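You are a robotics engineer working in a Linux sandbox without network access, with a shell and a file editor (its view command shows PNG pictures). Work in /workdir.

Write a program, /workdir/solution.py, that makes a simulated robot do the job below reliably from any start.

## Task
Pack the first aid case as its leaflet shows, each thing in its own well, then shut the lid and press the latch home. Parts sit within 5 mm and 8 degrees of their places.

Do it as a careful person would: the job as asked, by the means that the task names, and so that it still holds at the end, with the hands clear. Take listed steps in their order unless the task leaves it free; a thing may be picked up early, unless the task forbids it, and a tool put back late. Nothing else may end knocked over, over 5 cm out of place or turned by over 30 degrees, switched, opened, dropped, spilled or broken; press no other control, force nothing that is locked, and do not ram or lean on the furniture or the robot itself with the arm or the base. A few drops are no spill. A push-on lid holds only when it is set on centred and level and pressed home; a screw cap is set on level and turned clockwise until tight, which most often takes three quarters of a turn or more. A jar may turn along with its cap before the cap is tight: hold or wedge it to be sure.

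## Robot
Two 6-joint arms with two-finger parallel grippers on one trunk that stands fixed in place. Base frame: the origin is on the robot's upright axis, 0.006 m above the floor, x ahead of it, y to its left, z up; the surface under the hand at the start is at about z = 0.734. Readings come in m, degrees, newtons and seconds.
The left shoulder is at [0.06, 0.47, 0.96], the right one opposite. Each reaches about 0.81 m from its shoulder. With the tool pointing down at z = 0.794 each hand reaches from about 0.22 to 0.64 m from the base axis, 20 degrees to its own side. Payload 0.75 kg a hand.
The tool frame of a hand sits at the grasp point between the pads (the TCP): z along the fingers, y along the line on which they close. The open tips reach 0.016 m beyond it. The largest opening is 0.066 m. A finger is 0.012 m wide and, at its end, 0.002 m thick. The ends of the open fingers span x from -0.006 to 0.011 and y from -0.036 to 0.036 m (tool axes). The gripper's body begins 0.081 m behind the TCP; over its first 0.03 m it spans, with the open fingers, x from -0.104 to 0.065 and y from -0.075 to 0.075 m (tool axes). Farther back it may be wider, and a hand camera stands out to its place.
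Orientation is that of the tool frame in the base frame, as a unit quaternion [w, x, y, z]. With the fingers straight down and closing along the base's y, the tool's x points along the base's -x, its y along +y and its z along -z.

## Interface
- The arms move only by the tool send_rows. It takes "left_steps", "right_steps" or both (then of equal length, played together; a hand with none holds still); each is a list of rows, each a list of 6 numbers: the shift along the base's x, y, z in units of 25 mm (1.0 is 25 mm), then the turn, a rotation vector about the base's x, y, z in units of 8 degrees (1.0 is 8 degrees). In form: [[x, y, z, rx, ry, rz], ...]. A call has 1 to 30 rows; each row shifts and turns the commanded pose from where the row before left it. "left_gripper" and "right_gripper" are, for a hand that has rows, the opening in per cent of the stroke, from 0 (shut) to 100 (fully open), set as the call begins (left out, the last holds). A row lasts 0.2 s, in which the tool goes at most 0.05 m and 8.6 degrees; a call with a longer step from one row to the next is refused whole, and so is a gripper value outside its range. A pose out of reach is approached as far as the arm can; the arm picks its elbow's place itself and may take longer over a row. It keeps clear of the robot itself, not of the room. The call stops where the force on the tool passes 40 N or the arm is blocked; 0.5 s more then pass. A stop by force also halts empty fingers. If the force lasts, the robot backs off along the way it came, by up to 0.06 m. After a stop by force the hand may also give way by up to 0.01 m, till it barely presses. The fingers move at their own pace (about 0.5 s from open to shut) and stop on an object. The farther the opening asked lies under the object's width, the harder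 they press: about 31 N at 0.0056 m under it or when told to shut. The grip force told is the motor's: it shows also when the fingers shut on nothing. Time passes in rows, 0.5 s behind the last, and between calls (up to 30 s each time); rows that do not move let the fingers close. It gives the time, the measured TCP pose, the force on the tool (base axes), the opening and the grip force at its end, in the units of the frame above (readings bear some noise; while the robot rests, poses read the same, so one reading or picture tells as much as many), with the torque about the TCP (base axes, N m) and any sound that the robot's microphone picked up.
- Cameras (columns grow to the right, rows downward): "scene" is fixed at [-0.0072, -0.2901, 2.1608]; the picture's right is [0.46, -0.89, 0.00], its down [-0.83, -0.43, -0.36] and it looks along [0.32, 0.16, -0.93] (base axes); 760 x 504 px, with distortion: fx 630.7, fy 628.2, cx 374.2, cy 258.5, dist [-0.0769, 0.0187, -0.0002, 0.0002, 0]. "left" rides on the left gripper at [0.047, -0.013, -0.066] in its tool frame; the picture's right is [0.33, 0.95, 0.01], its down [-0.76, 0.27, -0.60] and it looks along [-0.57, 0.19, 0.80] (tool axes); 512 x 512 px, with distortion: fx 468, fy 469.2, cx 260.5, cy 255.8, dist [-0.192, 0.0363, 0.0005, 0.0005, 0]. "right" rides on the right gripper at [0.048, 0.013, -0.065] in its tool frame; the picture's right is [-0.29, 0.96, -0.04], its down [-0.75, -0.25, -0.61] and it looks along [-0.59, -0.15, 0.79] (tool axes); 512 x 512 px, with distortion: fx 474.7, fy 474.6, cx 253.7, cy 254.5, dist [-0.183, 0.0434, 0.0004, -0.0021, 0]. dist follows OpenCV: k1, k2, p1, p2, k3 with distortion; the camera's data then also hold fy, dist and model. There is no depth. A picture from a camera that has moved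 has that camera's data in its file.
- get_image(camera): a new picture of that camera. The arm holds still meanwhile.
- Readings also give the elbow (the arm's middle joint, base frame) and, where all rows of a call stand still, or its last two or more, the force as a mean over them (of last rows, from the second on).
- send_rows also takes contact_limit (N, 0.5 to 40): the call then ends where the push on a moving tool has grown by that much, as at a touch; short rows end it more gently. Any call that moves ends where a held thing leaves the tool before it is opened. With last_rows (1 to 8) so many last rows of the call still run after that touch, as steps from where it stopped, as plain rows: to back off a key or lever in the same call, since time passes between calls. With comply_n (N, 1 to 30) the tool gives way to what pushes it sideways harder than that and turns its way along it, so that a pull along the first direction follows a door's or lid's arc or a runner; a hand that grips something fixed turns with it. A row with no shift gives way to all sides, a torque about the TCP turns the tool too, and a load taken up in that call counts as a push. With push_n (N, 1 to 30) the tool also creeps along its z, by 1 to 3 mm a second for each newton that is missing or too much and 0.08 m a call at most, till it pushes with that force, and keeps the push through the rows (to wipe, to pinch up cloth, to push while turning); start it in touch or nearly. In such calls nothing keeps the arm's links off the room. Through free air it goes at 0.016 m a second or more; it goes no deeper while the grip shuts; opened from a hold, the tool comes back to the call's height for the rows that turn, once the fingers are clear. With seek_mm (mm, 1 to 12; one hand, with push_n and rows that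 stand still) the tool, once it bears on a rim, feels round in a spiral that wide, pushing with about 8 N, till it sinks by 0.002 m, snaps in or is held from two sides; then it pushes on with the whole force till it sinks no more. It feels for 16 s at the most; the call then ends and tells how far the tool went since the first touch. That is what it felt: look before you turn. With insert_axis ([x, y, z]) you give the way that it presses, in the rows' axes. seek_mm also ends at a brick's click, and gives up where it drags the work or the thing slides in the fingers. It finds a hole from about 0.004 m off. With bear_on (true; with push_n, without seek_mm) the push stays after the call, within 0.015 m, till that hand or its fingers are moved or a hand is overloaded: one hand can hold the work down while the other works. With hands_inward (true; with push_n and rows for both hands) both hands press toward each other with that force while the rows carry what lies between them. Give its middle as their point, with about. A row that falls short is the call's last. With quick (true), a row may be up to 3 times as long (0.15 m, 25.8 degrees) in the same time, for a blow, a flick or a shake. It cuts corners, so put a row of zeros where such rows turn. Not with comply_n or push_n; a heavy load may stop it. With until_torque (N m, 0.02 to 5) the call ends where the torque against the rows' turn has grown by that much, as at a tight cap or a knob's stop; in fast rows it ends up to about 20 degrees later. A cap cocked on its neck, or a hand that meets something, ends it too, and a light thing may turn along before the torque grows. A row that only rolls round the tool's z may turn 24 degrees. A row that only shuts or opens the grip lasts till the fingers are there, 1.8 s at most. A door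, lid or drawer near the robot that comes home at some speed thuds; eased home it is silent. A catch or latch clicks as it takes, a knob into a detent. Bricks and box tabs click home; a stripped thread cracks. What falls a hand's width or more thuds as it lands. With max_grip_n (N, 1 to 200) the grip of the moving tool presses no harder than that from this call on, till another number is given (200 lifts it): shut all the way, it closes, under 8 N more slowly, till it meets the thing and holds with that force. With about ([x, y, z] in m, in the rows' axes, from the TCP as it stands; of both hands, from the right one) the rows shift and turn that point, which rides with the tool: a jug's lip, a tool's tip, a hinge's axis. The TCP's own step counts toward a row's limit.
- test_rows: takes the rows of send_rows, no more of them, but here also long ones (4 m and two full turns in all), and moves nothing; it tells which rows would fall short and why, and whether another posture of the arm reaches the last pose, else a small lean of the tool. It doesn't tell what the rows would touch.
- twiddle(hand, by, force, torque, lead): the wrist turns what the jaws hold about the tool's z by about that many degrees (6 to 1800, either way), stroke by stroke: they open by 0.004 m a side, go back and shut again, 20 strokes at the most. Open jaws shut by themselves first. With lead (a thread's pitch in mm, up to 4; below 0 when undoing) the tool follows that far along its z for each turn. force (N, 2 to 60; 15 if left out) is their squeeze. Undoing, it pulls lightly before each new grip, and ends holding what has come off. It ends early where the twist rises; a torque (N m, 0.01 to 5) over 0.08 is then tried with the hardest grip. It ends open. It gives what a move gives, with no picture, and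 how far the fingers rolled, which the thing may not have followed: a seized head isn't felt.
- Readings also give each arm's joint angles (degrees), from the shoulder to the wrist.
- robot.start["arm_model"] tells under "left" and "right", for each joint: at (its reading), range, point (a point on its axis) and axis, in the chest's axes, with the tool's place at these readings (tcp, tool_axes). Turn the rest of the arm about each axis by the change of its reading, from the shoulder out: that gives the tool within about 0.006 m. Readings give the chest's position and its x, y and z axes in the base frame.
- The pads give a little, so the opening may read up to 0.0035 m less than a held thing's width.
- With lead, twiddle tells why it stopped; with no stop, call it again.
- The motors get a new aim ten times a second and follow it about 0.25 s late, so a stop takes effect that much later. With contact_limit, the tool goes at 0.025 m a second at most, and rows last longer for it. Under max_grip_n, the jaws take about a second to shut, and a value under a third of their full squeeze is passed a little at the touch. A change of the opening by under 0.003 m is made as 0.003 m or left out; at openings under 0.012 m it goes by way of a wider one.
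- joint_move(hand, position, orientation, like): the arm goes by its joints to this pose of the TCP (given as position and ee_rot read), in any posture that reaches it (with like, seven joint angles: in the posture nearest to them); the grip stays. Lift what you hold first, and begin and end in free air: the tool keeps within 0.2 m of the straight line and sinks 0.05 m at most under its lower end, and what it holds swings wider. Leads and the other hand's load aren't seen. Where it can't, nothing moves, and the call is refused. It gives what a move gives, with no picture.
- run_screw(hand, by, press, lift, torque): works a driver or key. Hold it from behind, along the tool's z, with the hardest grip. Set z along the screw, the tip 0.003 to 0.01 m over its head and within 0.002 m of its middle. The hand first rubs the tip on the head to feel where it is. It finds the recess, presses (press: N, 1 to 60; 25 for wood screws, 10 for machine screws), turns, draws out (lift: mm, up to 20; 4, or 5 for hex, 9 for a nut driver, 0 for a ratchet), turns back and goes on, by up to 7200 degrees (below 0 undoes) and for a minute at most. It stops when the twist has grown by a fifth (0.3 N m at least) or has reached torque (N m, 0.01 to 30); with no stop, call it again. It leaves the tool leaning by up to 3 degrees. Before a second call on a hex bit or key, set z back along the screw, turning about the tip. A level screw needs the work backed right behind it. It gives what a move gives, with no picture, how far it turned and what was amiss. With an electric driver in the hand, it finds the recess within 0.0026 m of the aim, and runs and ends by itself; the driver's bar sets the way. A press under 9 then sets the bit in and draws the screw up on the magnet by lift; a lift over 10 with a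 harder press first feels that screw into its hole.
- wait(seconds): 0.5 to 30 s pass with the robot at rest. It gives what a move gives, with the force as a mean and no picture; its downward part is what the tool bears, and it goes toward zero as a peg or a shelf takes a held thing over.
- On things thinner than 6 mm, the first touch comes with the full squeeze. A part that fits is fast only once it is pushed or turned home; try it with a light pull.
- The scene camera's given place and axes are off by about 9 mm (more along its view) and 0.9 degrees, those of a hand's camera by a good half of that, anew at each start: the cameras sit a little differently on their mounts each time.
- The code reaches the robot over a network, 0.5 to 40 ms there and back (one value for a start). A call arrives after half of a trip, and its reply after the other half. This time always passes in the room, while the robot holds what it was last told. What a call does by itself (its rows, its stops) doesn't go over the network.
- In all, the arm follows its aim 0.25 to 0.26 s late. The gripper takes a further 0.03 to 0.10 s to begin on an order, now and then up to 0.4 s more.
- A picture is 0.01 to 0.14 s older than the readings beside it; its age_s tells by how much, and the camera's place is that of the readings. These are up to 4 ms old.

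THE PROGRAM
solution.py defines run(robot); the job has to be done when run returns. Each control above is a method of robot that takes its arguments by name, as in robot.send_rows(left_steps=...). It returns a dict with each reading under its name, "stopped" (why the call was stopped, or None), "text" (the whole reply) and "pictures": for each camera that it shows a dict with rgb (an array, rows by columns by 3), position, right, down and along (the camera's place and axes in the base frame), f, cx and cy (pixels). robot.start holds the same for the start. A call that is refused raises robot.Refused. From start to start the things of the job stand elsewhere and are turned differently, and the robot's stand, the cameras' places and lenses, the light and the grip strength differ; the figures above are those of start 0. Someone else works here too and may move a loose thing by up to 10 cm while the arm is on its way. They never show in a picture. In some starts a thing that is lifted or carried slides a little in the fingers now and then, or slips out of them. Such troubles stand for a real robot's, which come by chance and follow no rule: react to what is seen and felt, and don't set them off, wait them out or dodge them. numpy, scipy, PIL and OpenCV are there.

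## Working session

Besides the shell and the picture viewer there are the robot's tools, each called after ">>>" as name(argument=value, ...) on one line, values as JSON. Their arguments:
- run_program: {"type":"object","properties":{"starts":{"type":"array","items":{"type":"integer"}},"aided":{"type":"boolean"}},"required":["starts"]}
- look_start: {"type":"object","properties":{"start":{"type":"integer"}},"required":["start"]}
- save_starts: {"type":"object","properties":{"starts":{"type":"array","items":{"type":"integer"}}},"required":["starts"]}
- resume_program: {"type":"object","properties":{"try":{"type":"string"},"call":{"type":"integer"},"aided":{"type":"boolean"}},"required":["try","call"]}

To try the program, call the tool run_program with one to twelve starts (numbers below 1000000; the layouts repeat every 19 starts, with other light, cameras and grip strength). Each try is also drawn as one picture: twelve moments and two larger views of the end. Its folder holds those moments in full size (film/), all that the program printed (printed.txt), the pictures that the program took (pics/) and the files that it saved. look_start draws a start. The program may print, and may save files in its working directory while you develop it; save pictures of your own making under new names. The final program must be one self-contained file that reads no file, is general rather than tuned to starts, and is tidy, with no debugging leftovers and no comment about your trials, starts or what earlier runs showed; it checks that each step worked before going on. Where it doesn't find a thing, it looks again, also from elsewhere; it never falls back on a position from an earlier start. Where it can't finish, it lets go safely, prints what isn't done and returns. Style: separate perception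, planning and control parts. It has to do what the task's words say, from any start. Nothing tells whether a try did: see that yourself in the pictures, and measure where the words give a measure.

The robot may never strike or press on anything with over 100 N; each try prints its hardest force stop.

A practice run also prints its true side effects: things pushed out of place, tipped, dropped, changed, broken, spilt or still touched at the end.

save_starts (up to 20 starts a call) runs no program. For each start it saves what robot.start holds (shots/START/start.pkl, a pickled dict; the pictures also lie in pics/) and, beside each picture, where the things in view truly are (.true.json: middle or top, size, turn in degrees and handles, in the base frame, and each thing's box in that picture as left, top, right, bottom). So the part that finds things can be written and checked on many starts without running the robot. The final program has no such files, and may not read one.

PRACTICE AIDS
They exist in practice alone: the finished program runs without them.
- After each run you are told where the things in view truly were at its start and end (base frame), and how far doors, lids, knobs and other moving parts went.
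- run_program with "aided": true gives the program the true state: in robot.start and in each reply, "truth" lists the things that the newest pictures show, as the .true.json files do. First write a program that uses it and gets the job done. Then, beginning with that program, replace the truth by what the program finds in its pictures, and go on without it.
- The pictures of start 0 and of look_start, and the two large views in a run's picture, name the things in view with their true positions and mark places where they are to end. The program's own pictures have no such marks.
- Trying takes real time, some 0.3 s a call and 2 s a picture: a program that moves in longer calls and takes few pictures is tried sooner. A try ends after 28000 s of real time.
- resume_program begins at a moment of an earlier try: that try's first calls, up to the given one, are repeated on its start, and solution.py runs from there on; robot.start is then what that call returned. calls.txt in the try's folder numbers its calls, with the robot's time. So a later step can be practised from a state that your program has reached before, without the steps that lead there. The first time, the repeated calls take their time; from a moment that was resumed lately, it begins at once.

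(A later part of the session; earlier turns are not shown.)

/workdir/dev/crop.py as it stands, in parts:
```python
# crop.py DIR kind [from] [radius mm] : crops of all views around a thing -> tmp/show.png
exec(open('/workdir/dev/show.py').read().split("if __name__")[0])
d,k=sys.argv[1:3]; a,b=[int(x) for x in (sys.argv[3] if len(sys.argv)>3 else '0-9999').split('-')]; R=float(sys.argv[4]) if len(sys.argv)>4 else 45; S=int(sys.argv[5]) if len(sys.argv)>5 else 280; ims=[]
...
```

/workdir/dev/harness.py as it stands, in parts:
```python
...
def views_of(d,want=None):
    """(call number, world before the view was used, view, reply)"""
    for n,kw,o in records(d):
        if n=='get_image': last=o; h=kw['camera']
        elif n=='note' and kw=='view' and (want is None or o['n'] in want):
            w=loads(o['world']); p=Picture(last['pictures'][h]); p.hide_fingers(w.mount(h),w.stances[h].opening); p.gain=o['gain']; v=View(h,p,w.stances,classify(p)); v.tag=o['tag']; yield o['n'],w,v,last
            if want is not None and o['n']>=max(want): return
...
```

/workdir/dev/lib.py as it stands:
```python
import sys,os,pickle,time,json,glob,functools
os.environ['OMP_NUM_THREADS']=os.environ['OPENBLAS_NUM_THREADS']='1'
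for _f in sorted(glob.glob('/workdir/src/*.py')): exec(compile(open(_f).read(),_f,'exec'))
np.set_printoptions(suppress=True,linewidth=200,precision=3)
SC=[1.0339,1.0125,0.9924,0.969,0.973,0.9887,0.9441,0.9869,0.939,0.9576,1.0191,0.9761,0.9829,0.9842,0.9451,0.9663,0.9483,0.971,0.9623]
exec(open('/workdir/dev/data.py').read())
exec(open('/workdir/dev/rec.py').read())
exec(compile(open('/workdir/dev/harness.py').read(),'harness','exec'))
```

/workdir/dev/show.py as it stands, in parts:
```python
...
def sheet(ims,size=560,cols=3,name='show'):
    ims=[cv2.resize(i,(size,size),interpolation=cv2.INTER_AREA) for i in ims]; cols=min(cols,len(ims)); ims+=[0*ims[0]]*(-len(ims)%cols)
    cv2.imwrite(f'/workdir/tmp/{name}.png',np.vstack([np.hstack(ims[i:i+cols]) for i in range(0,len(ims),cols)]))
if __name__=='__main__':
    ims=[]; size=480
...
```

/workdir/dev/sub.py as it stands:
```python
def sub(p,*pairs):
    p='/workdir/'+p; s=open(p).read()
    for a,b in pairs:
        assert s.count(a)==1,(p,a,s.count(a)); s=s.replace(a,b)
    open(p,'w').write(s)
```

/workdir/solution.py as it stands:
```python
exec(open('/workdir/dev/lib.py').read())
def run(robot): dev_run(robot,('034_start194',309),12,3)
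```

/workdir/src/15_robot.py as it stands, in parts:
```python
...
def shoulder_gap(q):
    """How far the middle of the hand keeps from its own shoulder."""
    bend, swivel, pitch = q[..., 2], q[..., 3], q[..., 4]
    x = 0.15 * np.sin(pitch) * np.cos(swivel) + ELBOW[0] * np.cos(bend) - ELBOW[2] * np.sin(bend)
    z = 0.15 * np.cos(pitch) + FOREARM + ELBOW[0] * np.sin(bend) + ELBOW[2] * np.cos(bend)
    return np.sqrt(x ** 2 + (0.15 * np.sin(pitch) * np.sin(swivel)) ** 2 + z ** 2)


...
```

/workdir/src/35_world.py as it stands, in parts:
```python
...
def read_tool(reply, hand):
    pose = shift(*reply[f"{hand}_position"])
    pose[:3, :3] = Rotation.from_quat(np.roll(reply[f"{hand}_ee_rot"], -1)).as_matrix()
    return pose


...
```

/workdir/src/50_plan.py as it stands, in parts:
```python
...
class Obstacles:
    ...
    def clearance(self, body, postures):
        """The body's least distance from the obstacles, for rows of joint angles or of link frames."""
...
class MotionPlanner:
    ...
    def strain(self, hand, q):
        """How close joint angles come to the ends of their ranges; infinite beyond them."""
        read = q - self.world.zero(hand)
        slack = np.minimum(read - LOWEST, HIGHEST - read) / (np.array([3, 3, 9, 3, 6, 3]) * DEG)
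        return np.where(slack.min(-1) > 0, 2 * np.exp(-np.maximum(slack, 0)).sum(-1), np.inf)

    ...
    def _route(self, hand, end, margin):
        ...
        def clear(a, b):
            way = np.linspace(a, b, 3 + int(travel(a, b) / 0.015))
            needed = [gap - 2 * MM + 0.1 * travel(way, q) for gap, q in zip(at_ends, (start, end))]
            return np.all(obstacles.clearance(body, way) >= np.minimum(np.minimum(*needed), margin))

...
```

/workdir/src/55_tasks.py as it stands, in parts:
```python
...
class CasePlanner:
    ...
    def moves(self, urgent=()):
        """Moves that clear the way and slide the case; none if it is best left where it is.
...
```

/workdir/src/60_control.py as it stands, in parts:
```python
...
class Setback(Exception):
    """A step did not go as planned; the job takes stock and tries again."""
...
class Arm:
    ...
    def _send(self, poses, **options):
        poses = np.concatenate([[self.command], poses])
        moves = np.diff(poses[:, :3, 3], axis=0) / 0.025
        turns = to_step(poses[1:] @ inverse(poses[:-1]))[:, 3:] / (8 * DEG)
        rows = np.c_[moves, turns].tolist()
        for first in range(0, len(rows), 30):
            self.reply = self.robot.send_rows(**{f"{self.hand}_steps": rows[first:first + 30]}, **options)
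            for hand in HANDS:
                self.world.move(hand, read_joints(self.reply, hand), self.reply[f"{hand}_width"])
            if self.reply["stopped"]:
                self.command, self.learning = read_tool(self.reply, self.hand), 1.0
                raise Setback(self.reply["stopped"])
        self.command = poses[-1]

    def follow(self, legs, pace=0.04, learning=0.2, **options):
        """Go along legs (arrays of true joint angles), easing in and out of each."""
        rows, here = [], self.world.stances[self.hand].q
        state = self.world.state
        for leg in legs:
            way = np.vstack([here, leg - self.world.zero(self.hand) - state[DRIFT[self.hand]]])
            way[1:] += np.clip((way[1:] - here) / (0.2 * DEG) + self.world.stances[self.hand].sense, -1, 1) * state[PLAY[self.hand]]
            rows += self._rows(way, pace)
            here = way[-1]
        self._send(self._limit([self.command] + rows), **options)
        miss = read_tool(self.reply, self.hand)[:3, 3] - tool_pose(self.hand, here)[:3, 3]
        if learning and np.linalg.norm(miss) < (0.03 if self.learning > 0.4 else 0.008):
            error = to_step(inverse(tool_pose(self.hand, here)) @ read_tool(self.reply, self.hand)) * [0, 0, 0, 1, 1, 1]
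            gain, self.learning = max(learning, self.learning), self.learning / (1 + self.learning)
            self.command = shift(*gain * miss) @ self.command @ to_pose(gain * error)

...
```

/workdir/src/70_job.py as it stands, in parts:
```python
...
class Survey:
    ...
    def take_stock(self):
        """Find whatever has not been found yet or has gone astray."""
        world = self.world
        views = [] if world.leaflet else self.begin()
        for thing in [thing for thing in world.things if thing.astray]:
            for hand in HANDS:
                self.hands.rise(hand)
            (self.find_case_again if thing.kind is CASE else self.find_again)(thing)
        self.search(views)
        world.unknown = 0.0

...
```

```bash
cd /workdir; cat > tmp/e.py <<'EOF'
exec(open('dev/sub.py').read())
sub('src/50_plan.py',('''        return np.where(slack.min(-1) > 0, 2 *''','''        return np.where((slack.min(-1) > 0) & (shoulder_gap(q) > 0.2), 2 *'''),
('''"""How close joint angles come to the ends of their ranges; infinite beyond them."""''','''"""How close joint angles come to the ends of their ranges; infinite if the arm can't take them."""'''),
('''            return np.all(obstacles.clearance(body, way) >= np.minimum(np.minimum(*needed), margin))''',
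'''            return (shoulder_gap(way).min() > min(0.17, shoulder_gap(start) - 0.01)
                    and np.all(obstacles.clearance(body, way) >= np.minimum(np.minimum(*needed), margin)))'''))
sub('src/60_control.py',('''            if self.reply["stopped"]:
                self.command, self.learning = read_tool(self.reply, self.hand), 1.0
                raise Setback(self.reply["stopped"])
        self.command = poses[-1]
''','''            if self.reply["stopped"] or "out of reach" in self.reply["text"]:
                raise self._halt(self.reply["stopped"] or "a pose is out of reach")
        self.command = poses[-1]

    def _halt(self, reason):
        self.command, self.learning = read_tool(self.reply, self.hand), 1.0
        return Setback(reason)
'''),
('''        if learning and np.linalg.norm(miss) < (0.03 if self.learning > 0.4 else 0.008):
''','''        if not learning:
            return
        if np.linalg.norm(miss) > 0.04:
            raise self._halt("the arm has not followed")
        if np.linalg.norm(miss) > 0.008 and self.learning < 0.4:
            self.learning = 0.6
        else:
'''),
('''"""Go along legs (arrays of true joint angles), easing in and out of each."""''','''"""Go along legs (arrays of true joint angles), easing in and out of each.

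        With `learning`, that share of the miss at the end is made up for in all later moves.
        """'''))
EOF
python tmp/e.py; cat src/80_close.py; cat > tmp/t.py <<'EOF'
exec(open('/workdir/dev/show.py').read().split("if __name__")[0])
ims=[]
for d,a,b in (('034_start194',353,366),('034_start195',538,560),('034_start198',489,510)):
    ns=[int(l[1:l.index(']')]) for l in open(f'runs/{d}/log.txt') if 'PIC' in l and 'find_again' in l and a<=int(l[1:l.index(']')])<=b]; print(d,ns)
    for n,w,v,o in views_of(d,ns[-2:]): ims.append(np.clip(v.picture.raw*v.picture.gain,0,255).astype(np.uint8)[...,::-1])
sheet(ims,330,3)
EOF
python tmp/t.py
```

```text
class Closer:
    """Shuts the lid and presses the latch home."""

    def __init__(self, world, hands, eyes, finder, planner):
        self.world, self.hands, self.eyes, self.finder, self.planner = world, hands, eyes, finder, planner
        self.presses, self.clicked = 0, False

    def inspect(self):
        """Measure where the case stands and, if that can be seen, how far its lid and latch are open."""
        world, case, places, found = self.world, self.world.first(CASE), [], False
        world.loosen(case, doubt(5, 5, 0, 0, 0, 3))
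        for attempt, distance in enumerate((0.22, 0.3, 0.3, 0.4)):
            latch = world.covers()[1][1]
            front = carry(latch, np.mgrid[-30:31:10, -9:-8, -30:1:5].reshape(3, -1).T * MM)
            hand = HANDS[(int(latch[1, 3] < 0) + attempt) % 2]
            self.hands.park(other_hand(hand))
            view = self.hands.look_at(hand, np.vstack([front, world.points(case, most=25)]), distance, slant=(20, 65),
                                      effort=0.05, unlike=[*places, *carry(latch, np.array([X, -X, Z]))])
            if view and self.eyes.confirm(view, case):
                found = True
                if self.finder.covers(view):
                    world.ghosts = []
                    return True
            places += [world.camera(view)[:3, 3]] if view else []
        if not found:
            raise lost(case)
        return False

    def approach(self, stroke, opening):
        """Bring a hand to where its work begins; gives the rest of the stroke, corrected by a last look."""
        world, hands, hand, case = self.world, self.hands, stroke.hand, self.world.first(CASE)
        planned = inverse(world.pose(case)) @ stroke.tools
        hands.grip(hand, opening)
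        hands.go(hand, solve_joints(hand, stroke.tools[0]))
        if self.eyes.confirm(self.eyes.take(hand), case) is False:
            raise lost(case)
        hands.slide(hand, world.pose(case) @ planned[1], 0.01, learning=0.7)
        return world.pose(case) @ planned[2:]

    def shut_lid(self, stroke):
        world, hand = self.world, stroke.hand
        self.hands.park(other_hand(hand))
        tools = self.approach(stroke, STROKE)
        world.ghosts, world.lid = world.covers(), 0.0
        try:
            self.hands.arms[hand].follow([solve_joints(hand, tools[:-1])], 0.012, learning=0.0)
        finally:
            self.hands.slide(hand, world.tool(hand) @ inverse(tools[-2]) @ tools[-1], 0.006, learning=0.0)
        self.hands.withdraw(hand)

    def press_latch(self, holding, folding):
        """One hand bears on the lid, so that the case can't slide away from the other."""
        world, hands = self.world, self.hands
        holder, pusher = hands.arms[holding.hand], hands.arms[folding.hand]
        hands.park(pusher.hand)
        on_lid = self.approach(holding, 0.0)[-1]
        try:
            hands.slide(holder.hand, on_lid, 0.006, learning=0.0)
            holder.bear(-Z, 18 + 3 * self.presses, 0.012)
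            pusher.follow([solve_joints(pusher.hand, self.approach(folding, 0.0))], 0.006, learning=0.0)
            world.latch, self.presses = 0.0, self.presses + 1
            on_latch, inward = world.tool(pusher.hand), world.pose(world.first(CASE))[:3, 1]
            try:
                pusher.bear(inward, 32, 0.012)
            finally:
                self.clicked |= pusher.heard("click")
                hands.slide(pusher.hand, shift(*-0.008 * inward) @ on_latch, 0.01, learning=0.0)
                hands.withdraw(pusher.hand)
        finally:
            hands.slide(holder.hand, shift(z=0.015) @ on_lid, 0.01, learning=0.0)
        hands.withdraw(holder.hand)

    def close(self):
        """Tells whether the case is shut and latched; if not, the hands can't get at it where it stands."""
        world = self.world
        for _ in range(8):
            seen = self.inspect()
            if world.lid > 60 * DEG:
                act, strokes = self.shut_lid, [self.planner.lowering()]
            elif world.lid > 4 * DEG:
                raise Setback("something keeps the lid from shutting", 10)
            elif (self.clicked and world.latch < 15 * DEG) or (seen and self.presses > 1 and world.latch < 2.5 * DEG):
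                return True
            else:
                act, strokes = self.press_latch, self.planner.latching()
            if not all(stroke.hand for stroke in strokes) or self.planner.cost() == np.inf:
                return False
            act(*strokes)
        raise Setback("the case won't shut", 10)


034_start194 [355, 357, 360, 362, 365]
034_start195 [545, 548, 551, 553, 557, 559]
034_start198 [494, 496, 498, 502, 504, 507]
```

View /workdir/tmp/show.png

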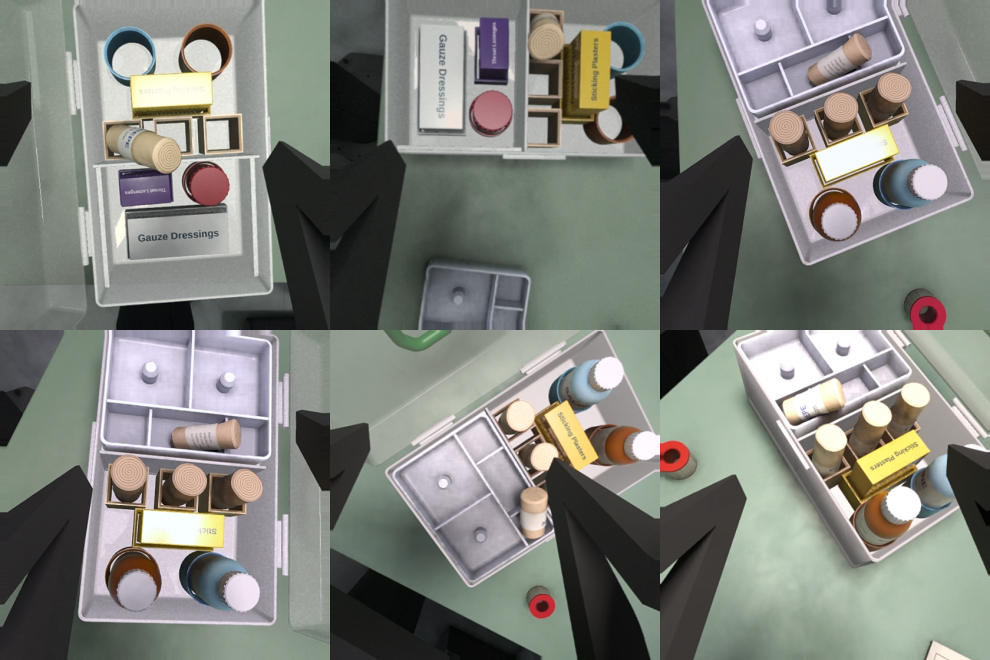

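```bash
cd /workdir && wc -l src/*.py && ls dev runs | head -100
```

```text
    85 src/00_geometry.py
   174 src/10_shape.py
    98 src/15_robot.py
   248 src/20_things.py
   208 src/30_edges.py
   276 src/35_world.py
   381 src/40_find.py
   239 src/50_plan.py
   417 src/55_tasks.py
   115 src/57_closing.py
   132 src/60_control.py
   448 src/70_job.py
    91 src/80_close.py
    68 src/90_run.py
  2980 total
dev:
__pycache__
armfit.py
ba.py
base0.py
crop.py
data.py
exp_common.py
harness.py
kin0.py
lg.sh
lib.py
mock.py
odd.py
rec.py
show.py
stub.sh
sub.py
t_close.py
t_find.py
t_mock.py
t_plan.py
t_servo.py
t_state.py
tr.py

runs:
002_start1
003_start1
004_start1
005_start1
005_start11
005_start18
005_start9
006_start19
006_start21
006_start23
006_start25
006_start27
006_start29
006_start31
006_start32
006_start35
006_start36
007_start15
007_start18
008_start1
008_start9
009_start39
009_start47
010_start0
010_start1
010_start2
010_start3
010_start4
010_start5
011_start1
012_start1
013_start1
014_start1
015_start1
016_start1
017_start1
018_start1
019_start1
020_start1
021_start1
022_start1
023_start1
024_start1
025_start1
026_start1
027_start1
028_start1
029_start1
030_start190
030_start191
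030_start192
030_start193
030_start194
030_start195
031_start192
032_start192
033_start191
034_start192
034_start194
034_start195
034_start196
034_start197
034_start198
035_start198
036_start198
037_start198
038_start194
```

```bash
cd /workdir && cat src/40_find.py
```

```text
# The tints that each colour takes: chroma and its spread, first when pale or shaded, then when full.
PALETTE = np.array([[(-0.09, -0.09, 0.030), (-0.12, -0.13, 0.040)], [(-0.02, -0.06, 0.035), (0.03, 0.07, 0.045)],
                    [(0.14, -0.11, 0.045), (0.11, -0.24, 0.050)], [(0.07, -0.45, 0.070), (0.16, -1.70, 0.120)],
                    [(0.04, 0.22, 0.060), (0.45, 0.80, 0.150)], [(-0.19, 0.01, 0.045), (-0.40, 0.25, 0.110)],
                    [(0.28, -0.28, 0.070), (0.55, -0.80, 0.150)], [(0.45, -0.03, 0.100), (1.30, -0.10, 0.200)],
                    [(-0.35, -0.24, 0.070), (-1.20, -0.60, 0.180)]], np.float32)
IS_TABLE, IS_WHITE, IS_BEIGE, IS_YELLOW, IS_PURPLE, IS_BLUE, IS_BROWN, IS_RED, IS_GREEN, IN_VIEW = range(10)


def palette_odds(tints):
    start, run = PALETTE[:, 0].T, (PALETTE[:, 1] - PALETTE[:, 0]).T
    red, blue = (tints[..., k, None] - start[k] for k in (0, 1))
    part = np.clip((red * run[0] + blue * run[1]) / (run[0] ** 2 + run[1] ** 2), 0, 1)
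    return np.exp(-0.5 * ((red - part * run[0]) ** 2 + (blue - part * run[1]) ** 2) / (start[2] + part * run[2]) ** 2)


def classify(picture):
    """For every second pixel, how well it passes for each colour of the palette (0 to 255)."""
    rgb, valid = picture.gain * cv2.blur(picture.raw, (3, 3))[::2, ::2], picture.valid[::2, ::2]
    light = np.log(rgb.max(-1) + 15)
    light -= np.percentile(light[valid], 50) if valid.any() else 0
    odds = palette_odds(chroma(rgb))
    odds /= np.maximum(odds.max(-1, keepdims=True), 0.03)
    odds[..., IS_WHITE] *= np.clip(2 * light + 2.3, 0, 1)
    return (255 * valid[..., None] * np.dstack([odds, valid])).astype(np.uint8)


def on_plane(camera, rays, height):
    """Where a camera's rays meet a level plane."""
    rays = rays @ camera[:3, :3].T
    return camera[:3, 3] + rays * (height - camera[2, 3]) / np.minimum(rays[..., 2:], -1e-3)


def climb(score, guesses, vary, rounds, random, families=1):
    """Improves the best guesses by ever smaller random changes; gives them with their scores."""
    for size in np.geomspace(1, 0.12, rounds):
        brood = np.concatenate([guesses[None], vary(guesses, size * random.normal(size=(400 // families, len(guesses), 6)))])
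        scores = score(brood.reshape((-1,) + guesses.shape[1:])).reshape(brood.shape[:2])
        guesses = brood[scores.argmax(0), np.arange(len(guesses))]
    return guesses, scores.max(0)


class Pattern:
    """Points on a shape with their colours, and points just around it that should lack them."""

    def __init__(self, kind, random):
        shape, rows = kind.shape, []
        for way in unit(random.normal(size=(150, 3)) + 2.5 * Z * (kind in (CASE, TRAY))):
            eye = shape.middle + way
            rays = shape.middle + random.uniform(-1, 1, (30, 3)) * shape.half - eye
            depth, normal, colour = shape.cast(eye, rays)
            rows.append(np.c_[eye + depth[:, None] * rays, normal, colour][np.isfinite(depth)])
        rows = np.vstack(rows)
        colours = palette_odds(chroma(rows[:, 6:])).argmax(1)
        share = np.bincount(colours)[colours] ** -0.7
        picks = random.choice(len(rows), 200 if kind is CASE else 90, False, share / share.sum())
        self.points, self.normals, self.colours = rows[picks, :3], rows[picks, 3:6], colours[picks]
        ways = unit(random.normal(size=(600, 3)))
        height = shape.skin[:500] @ ways.T
        outermost = (height > height.max(0) - 1.5 * MM) * random.uniform(size=height.shape)
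        picks = np.flatnonzero(outermost.any(1))[:90]
        self.ways = ways[outermost[picks].argmax(1)]
        self.halo, self.contrast = shape.skin[picks] + 5 * MM * self.ways, 0.1 if kind is CASE else 0.6
        self.own = {IS_GREEN} if kind is LATCH else set(self.colours)

    def score(self, view, camera, poses, scale):
        """How well a picture bears out each of the poses."""
        poses = scaled(inverse(camera) @ poses, 1 / scale).astype(np.float32)
        towards = unit(inverse(poses)[:, :3, 3])
        u, v = view.cells(carry(poses, self.points.astype(np.float32)))
        facing, agreement = np.maximum(towards @ self.normals.T, 0), view.classes[v, u, self.colours]
        telling = np.maximum(agreement, view.classes[v, u, IN_VIEW]).clip(80)
        inside = (facing * agreement).sum(1) / ((facing * telling).sum(1) + 1e-9)
        u, v = view.cells(carry(poses, self.halo.astype(np.float32)))
        grazing = np.exp(-(towards @ self.ways.T / 0.3) ** 2)
        outside = np.max([view.classes[v, u, colour] for colour in self.own], 0) / 255
        return inside - self.contrast * (grazing * outside).sum(1) / (grazing.sum(1) + 1e-9)


class Eyes:
    """Takes pictures with the hands' cameras and checks in them what the world believes."""

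    def __init__(self, robot, world):
        self.robot, self.world = robot, world
        self.tints = {hand: np.zeros((100, 100)) for hand in HANDS}
        self.gains = {hand: np.ones(3, np.float32) for hand in HANDS}

    def take(self, hand):
        world = self.world
        picture = Picture(self.robot.get_image(camera=hand)["pictures"][hand])
        picture.hide_fingers(world.mount(hand), world.stances[hand].opening)
        picture.gain = self.gains[hand]
        view = View(hand, picture, world.stances)
        if world.camera(view)[2, 3] > world.table + 0.33:
            self._balance(view)
        view.classes = classify(picture)
        return view

    def _balance(self, view):
        """Set the camera's colour gains so that the commonest tint on the table is the table's."""
        picture, camera = view.picture, self.world.camera(view)
        pixels = np.argwhere(picture.valid[::8, ::8])[:, ::-1] * 8
        spots = on_plane(camera, picture.rays(pixels), self.world.table)
        bare = trace(self.world.solids(camera), picture.rays(pixels), Z)[2] < 0
        u, v = pixels[bare & (np.abs(spots[:, 0] - 0.43) < 0.17) & (np.abs(spots[:, 1] + 0.1) < 0.45)].T
        self.tints[view.hand] += np.histogram2d(*chroma(cv2.blur(picture.rgb, (7, 7))[v, u]).T, 100, [(-0.6, 0.4)] * 2)[0]
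        counts = cv2.GaussianBlur(self.tints[view.hand], (0, 0), 2.5)
        if counts.sum() > 300:
            tint = np.array(np.unravel_index(counts.argmax(), counts.shape)) / 100 - 0.595
            self.gains[view.hand][[0, 2]] = np.exp(1.1 * (chroma(TABLE) - tint))

    def likeness(self, view, thing, pose):
        """The share of a thing, posed so in the camera, that is in view, and how well its colours agree."""
        shape, picture = thing.kind.shape, view.picture
        grid = np.mgrid[-0.9:1:0.3, -0.9:1:0.3, -0.9:1:0.3].reshape(3, -1).T
        points = carry(pose, shape.middle + grid * shape.half)
        rays = points / np.maximum(points[:, 2:], 1e-3)
        depth, _, colour = shape.cast(inverse(pose)[:3, 3], rays @ pose[:3, :3])
        others = self.world.solids(self.world.camera(view), [thing], view.stances)
        seen = (depth < trace(others, rays, Z)[0]) & picture.shows(picture.project(points))
        u, v = view.cells(points[seen])
        agreement = view.classes[v, u, palette_odds(chroma(colour[seen])).argmax(1)] / 255
        rgb = picture.raw[2 * v, 2 * u]
        telling = np.where((rgb.min(-1) > 170) | (rgb.max(-1) < 80), np.maximum(agreement, 0.2), 1)  # glare and deep shade
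        return seen.sum() / max(np.isfinite(depth).sum(), 1), agreement.sum() / max(telling.sum(), 1)

    def examine(self, view, thing):
        """The match of a thing in a view, or None if too little of it is in sight."""
        if self.likeness(view, thing, self.world.seen_from(view, thing))[0] < 0.06:
            return None
        match = self.world.match(view, thing)
        if match is None or match.count < 25:
            return None
        match.share, match.colour = self.likeness(view, thing, match.pose)
        if thing.kind.soft and match.colour > 0.75:  # a dent takes some of its edges away
            match.score += 0.4 * np.clip(0.5 - match.score, 0, match.score)
        return match

    def confirm(self, view, thing):
        """Whether the view shows the thing where it is believed to be; None if it can't tell."""
        match = self.examine(view, thing)
        if match is None:
            return None
        mark = match.score * np.clip(match.colour / 0.6, 0.58, 1)
        if mark > (0.2 if thing.holder in HANDS else 0.28) and match.surprise < 7:
            self.world.absorb(view, thing, match)
            return True
        return False if match.share > 0.3 else None

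    def certain(self, view, thing):
        """Like `confirm`, but for a thing that may not be there at all."""
        match = self.examine(view, thing)
        if match is None or match.share < 0.6 or match.score < thing.kind.proof or match.score * match.colour < 0.22:
            return False
        self.world.absorb(view, thing, match)
        return True

    def suppose(self, views, thing, pose, spread):
        """How well the views show a thing near a pose in its holder, and where they put it there."""
        world = self.world
        with world.supposing():
            world.put(thing, world.pose(thing.holder) @ pose, spread, thing.holder)
            marks = []
            for view in views + views[:-1]:
                world.forget_drift(view.hand)
                self.confirm(view, thing.holder)
                match = self.examine(view, thing)
                marks.append(match.score * min(match.colour / 0.7, 1) ** 2 if match else 0)
                if match:
                    world.absorb(view, thing, match)
            return np.mean(marks[-len(views):]), inverse(world.pose(thing.holder)) @ world.pose(thing)

    def in_sight(self, view, points):
        camera, world = self.world.camera(view), self.world
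        local = carry(inverse(camera), points) / world.scale
        solids = world.solids(camera, (), view.stances)
        solids += [(shape, scaled(inverse(camera) @ pose, 1 / world.scale)) for shape, pose in world.covers()]
        clear = trace(solids, local / np.maximum(local[:, 2:], 1e-3), Z)[0] > local[:, 2] - 0.01
        return clear & view.picture.shows(view.picture.project(local)) & (local[:, 2] < 0.85)


class Finder:
    """Looks for the table, the leaflet and the things in views, without knowing where they are."""

    def __init__(self, world, eyes):
        self.world, self.eyes = world, eyes
        self.random = np.random.default_rng(0)
        self.patterns = {kind: Pattern(kind, self.random) for kind in [CASE, *(seat.kind for seat in SEATS), LATCH]}

    def _bare(self, views, points):
        """How surely the views show the bare table at each point; 0.4 where none can tell."""
        world, total, count = self.world, 0.04, 0.1
        hiding = [(CASE_BULK, world.within(CASE, np.eye(4)))] + world.covers()
        for view in views:
            camera, shown = inverse(world.camera(view)), view.picture.valid[::2, ::2].astype(np.uint8)
            for shape, pose in hiding:
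                outline = np.column_stack(view.cells(carry(camera @ pose, shape.skin * world.scale)))
                cv2.fillConvexPoly(shown, cv2.convexHull(outline.astype(np.int32)), 0)
            u, v = view.cells(carry(camera, points))
            bare = (view.classes[v, u, IS_TABLE] > 200) & (view.classes[v, u, IS_WHITE] < 80)
            total, count = total + bare * shown[v, u], count + shown[v, u]
        return total / count

    def desk(self, views):
        """Fits the table's outline: bare table just inside it and none just outside."""
        run = np.linspace(-1, 1, 25)
        border = np.vstack([np.c_[run, 0 * run + k][:, ::order] for k in (-1, 1) for order in (1, -1)])
        rings = [border * (DESK + k * MM) for k in (-70, -35, -12, 12, 35, 70)]
        points, signs = np.pad(np.vstack(rings), ((0, 0), (0, 1))) + self.world.table * Z, np.repeat([1, -1], 300)

        def score(poses):
            return self._bare(views, carry(poses, points)) @ signs

        self.world.desk = climb(score, shift(0.57, -0.12)[None], lambda poses, noise: poses @ to_pose(noise * doubt(30, 80, 0, 0, 0, 4)),
                                9, self.random)[0][0]

    def leaflet(self, views):
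        """Fits the board by its place, turn and width: it hides the table, which shows all round it."""
        world = self.world
        along, up = np.linspace(-0.5, 0.5, 15), np.linspace(0, 0.35, 8)
        border = np.r_[np.c_[0 * along, along], np.c_[up, 0 * up + 0.5], np.c_[up, 0 * up - 0.5]]
        outward = np.repeat([(-1, 0), (0, 1), (0, -1)], (15, 8, 8), 0)
        rings = np.pad([border + k * outward for k in (-0.12, -0.05, -0.015, 0.015, 0.05, 0.12)], ((0, 0), (0, 0), (0, 1)))

        def pose(guesses):
            return shift(guesses[..., 0], guesses[..., 1], world.table + 4 * MM) @ turn(2, guesses[..., 2]) @ LEAFLET_LEAN

        def score(guesses):
            points = carry(pose(guesses), rings.reshape(-1, 3) * guesses[:, 3, None, None])
            return self._bare(views, points) @ np.repeat([-1, 1], 3 * len(border)) - ((guesses[:, 3] - 0.42) / 0.03) ** 2

        guesses = self.random.uniform([0.45, -0.75, -0.4, 0.42], [0.85, 0.45, 0.4, 0.42], (2500, 4))
        guesses = guesses[np.argsort(-score(guesses))[:4]]
        guesses, scores = climb(score, guesses, lambda g, noise: g + noise[..., :4] * [0.015, 0.025, 0.08, 0.02], 8, self.random, 4)
        best = guesses[scores.argmax()]
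        world.leaflet = leaflet_shape(best[3] + 0.012), pose(best)

    def _use_up(self, views, placed):
        """Strike from the views the colours that these shapes, with their poses and scales, account for."""
        for view in views:
            camera = inverse(self.world.camera(view))
            for shape, pose, scale in placed:
                pose = scaled(camera @ pose, 1 / scale)
                u, v = view.cells(carry(pose, shape.skin))
                cells = np.mgrid[u.min():u.max():2, v.min():v.max():2].reshape(2, -1).T
                depth, _, colour = shape.cast(inverse(pose)[:3, 3], view.picture.rays(2 * cells) @ pose[:3, :3])
                (u, v), colour = cells[np.isfinite(depth)].T, colour[np.isfinite(depth)]
                used = np.zeros_like(view.classes)
                used[v, u, palette_odds(chroma(colour)).argmax(1)] = used[v, u, IN_VIEW] = 1
                view.classes[cv2.dilate(used, np.ones((3, 3))) > 0] = 0

    def _candidates(self, kind, views, tumbled):
        """The most promising poses of a kind, by its colours alone."""
        world, pattern, random = self.world, self.patterns[kind], self.random
        cameras = [world.camera(view) for view in views]
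        key = np.bincount(pattern.colours, np.where(pattern.colours == IS_WHITE, 0.01, 1 + 9 * (pattern.colours == IS_YELLOW))).argmax()
        rests = scaled(np.array(kind.rests), world.scale)
        seeds = [np.zeros((0, 4, 4))]
        for view, camera in zip(views, cameras):
            cells = np.argwhere(view.classes[..., key] > 150)[:, ::-1]
            spots = carry(inverse(world.desk), on_plane(camera, view.picture.rays(2 * cells), world.table + 0.05))
            cells = cells[np.all(np.abs(spots[:, :2]) < DESK, 1)]
            if len(cells) < 12:
                continue
            count = 1500
            poses = turn(2, random.uniform(0, 2 * np.pi, count)) @ rests[random.integers(-len(rests), len(rests), count).clip(0)]
            poses[:, 2, 3] += world.table
            if tumbled:
                poses = shift(z=random.uniform(0, 0.1, count)) @ poses @ to_pose(random.normal(size=(count, 6)) * doubt(0, 0, 0, 20, 20, 20))
            marks = carry(poses, random.choice(pattern.points[pattern.colours == key], (count, 1)) * world.scale)[:, 0]
            poses[:, :3, 3] += on_plane(camera, view.picture.rays(2 * random.choice(cells, count)), marks[:, 2:]) - marks
            seeds.append(poses[np.argsort(-pattern.score(view, camera, poses, world.scale))[:100]])

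        def score(poses):
            scores = [pattern.score(view, camera, poses, world.scale) for view, camera in zip(views, cameras)]
            return np.average(np.sort(scores, 0)[:-4:-1], 0, (5, 3, 2)[:len(views)]) - 0.1 * np.abs(np.abs(poses[:, 2, 2]) - abs(rests[0, 2, 2])) * (not tumbled)

        def vary(poses, noise):
            steps = noise * doubt(6, 6, 6 * tumbled, 15 * tumbled, 15 * tumbled, 15)
            return shift(*np.moveaxis(poses[:, :3, 3], -1, 0)) @ to_pose(steps) @ scaled(poses, 0)

        def distinct(poses, scores, most):
            chosen = []
            for pose in poses[np.argsort(-scores)[:(scores > 0.2).sum()]]:
                if len(chosen) < most and all(offset(kind, pose, other) > 0.02 for other in chosen):
                    chosen.append(pose)
            return np.array(chosen)

        seeds = np.concatenate(seeds)
        seeds = distinct(seeds, score(seeds), 14)
        return distinct(*climb(score, seeds, vary, 6 + 8 * tumbled, random, 12), 7) if len(seeds) else []

    def _try(self, kind, pose, views, spread):
        """How well the best views show the thing near this pose, and the pose that they give."""
        world, pattern = self.world, self.patterns[kind]
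        with world.supposing():
            thing = world.add(kind, pose, spread)
            merits = [pattern.score(view, world.camera(view), pose[None], world.scale)[0] for view in views]
            best, marks = [views[k] for k in np.argsort(merits)[:-4:-1]], []
            for view in best:
                world.forget_drift(view.hand)
                match = self.eyes.examine(view, thing)
                if match and match.score > 0.2 and match.share > 0.3:
                    world.absorb(view, thing, match)
                    marks.append(match.score * match.colour)
            fitted = shift(*pose[:3, 3]) @ to_pose(world.state[thing.slot]) @ scaled(pose, 0)
        usual = abs(abs(pose[2, 2]) - abs(kind.rests[0][2, 2])) < 0.5
        return sum(sorted(marks)[-2:]) / min(len(views), 2) * (1 if usual else 0.7), fitted

    def things(self, kinds, views, spread, tumbled=False):
        """Adds to the world those of the kinds (one entry for each thing) that the views show."""
        world, wanted, found = self.world, list(kinds), []
        if not views:
            return found
        views = [View(view.hand, view.picture, view.stances, classify(view.picture)) for view in views]
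        known = [(thing.kind.shape, world.pose(thing)) for thing in world.things] + world.covers()
        self._use_up(views, [(*pair, world.scale) for pair in known] + ([(*world.leaflet, 1)] if world.leaflet else []))
        for rank in range(3):  # other things have white parts, so the white carton comes last
            group = [kind for kind in dict.fromkeys(kinds) if {TRAY: 0, WHITE_CARTON: 2}.get(kind, 1) == rank]
            trials = [(*self._try(kind, pose @ turn(2, spin), views, spread), kind) for kind in group
                      for pose in self._candidates(kind, views, tumbled) for spin in (0, np.pi)[:1 + (kind is TRAY)]]
            for mark, pose, kind in sorted(trials, key=lambda trial: -trial[0]):
                free = not any(self._overlap(kind, pose, thing, tumbled) for thing in world.things)
                if mark > 0.4 * kind.proof and kind in wanted and free:
                    wanted.remove(kind)
                    found.append(world.add(kind, pose, spread / 2))
                    self._use_up(views, [(kind.shape, pose, world.scale)])
        return found

    def moved_case(self, view):
        """Looks for the case, with all that is in it, some way from where it was; tells whether it is found."""
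        world, case = self.world, self.world.first(CASE)
        before, spread = world.pose(case), doubt(18, 18, 0.3, 0.1, 0.1, 7)

        def mark(pose):
            with world.supposing():
                world.put(case, pose, spread)
                match = self.eyes.examine(view, case)
                return match.score * min(match.count / 300, 1) if match else 0

        grid = np.mgrid[-0.1:0.11:0.05, -0.1:0.11:0.05, -36:37:18].reshape(3, -1)
        best = max(before @ shift(*grid[:2]) @ turn(2, grid[2] * DEG), key=mark)
        if mark(best) < 0.42:
            return False
        world.put(case, best, spread)
        return self.eyes.confirm(view, case)

    def covers(self, view):
        """Measures by the latch how far it and the lid stand open; tells whether the view shows it."""
        world, case, fits = self.world, self.world.first(CASE), [(0.3, None)]
        for angle in np.arange(0, 81, 10) * DEG:
            poses = world.within(CASE, latch_pose(np.arange(116) * DEG, angle))
            guess = poses[self.patterns[LATCH].score(view, world.camera(view), poses, world.scale).argmax()]
            with world.supposing():
                thing = world.add(LATCH, guess, doubt(0.7, 2, 2, 6, 0.2, 0.2), case)
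                if (match := self.eyes.examine(view, thing)) and match.share > 0.6:
                    world.absorb(view, thing, match)
                    fits.append((match.score * min(match.colour / 0.6, 1), inverse(world.pose(case)) @ world.pose(thing)))
        pose = max(fits, key=lambda fit: fit[0])[1]
        if pose is not None:
            world.lid, world.latch = np.maximum(cover_angles(scaled(pose, 1 / world.scale)), 0)
        return pose is not None

    def _overlap(self, kind, pose, thing, tumbled):
        blocks = (CASE_BULK if thing.kind is CASE and not tumbled else thing.kind.shape).blocks
        core = kind.shape.middle + (kind.shape.skin[:100] - kind.shape.middle) * np.linspace(0, 0.7, 100)[:, None]
        points = carry(scaled(inverse(self.world.pose(thing)) @ pose, 1 / self.world.scale), core)
        return block_distance(points[:, None] - blocks[:, :3], blocks[:, 3:]).min() < -0.8 * MM


def offset(kind, a, b):
    """About how far a thing's outer parts move between two poses, apart from its symmetry."""
    return np.linalg.norm(a[:3, 3] - b[:3, 3]) + twist(kind, a, b) * kind.shape.reach


def twist(kind, a, b):
    """The angle between two poses of a thing, apart from its symmetry."""
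    turns = (inverse(a) @ b @ kind.symmetry)[:, :3, :3]
    return np.arccos(np.clip((turns[:, 2, 2] if kind.round else (np.trace(turns, 0, 1, 2) - 1) / 2).max(), -1, 1))
```

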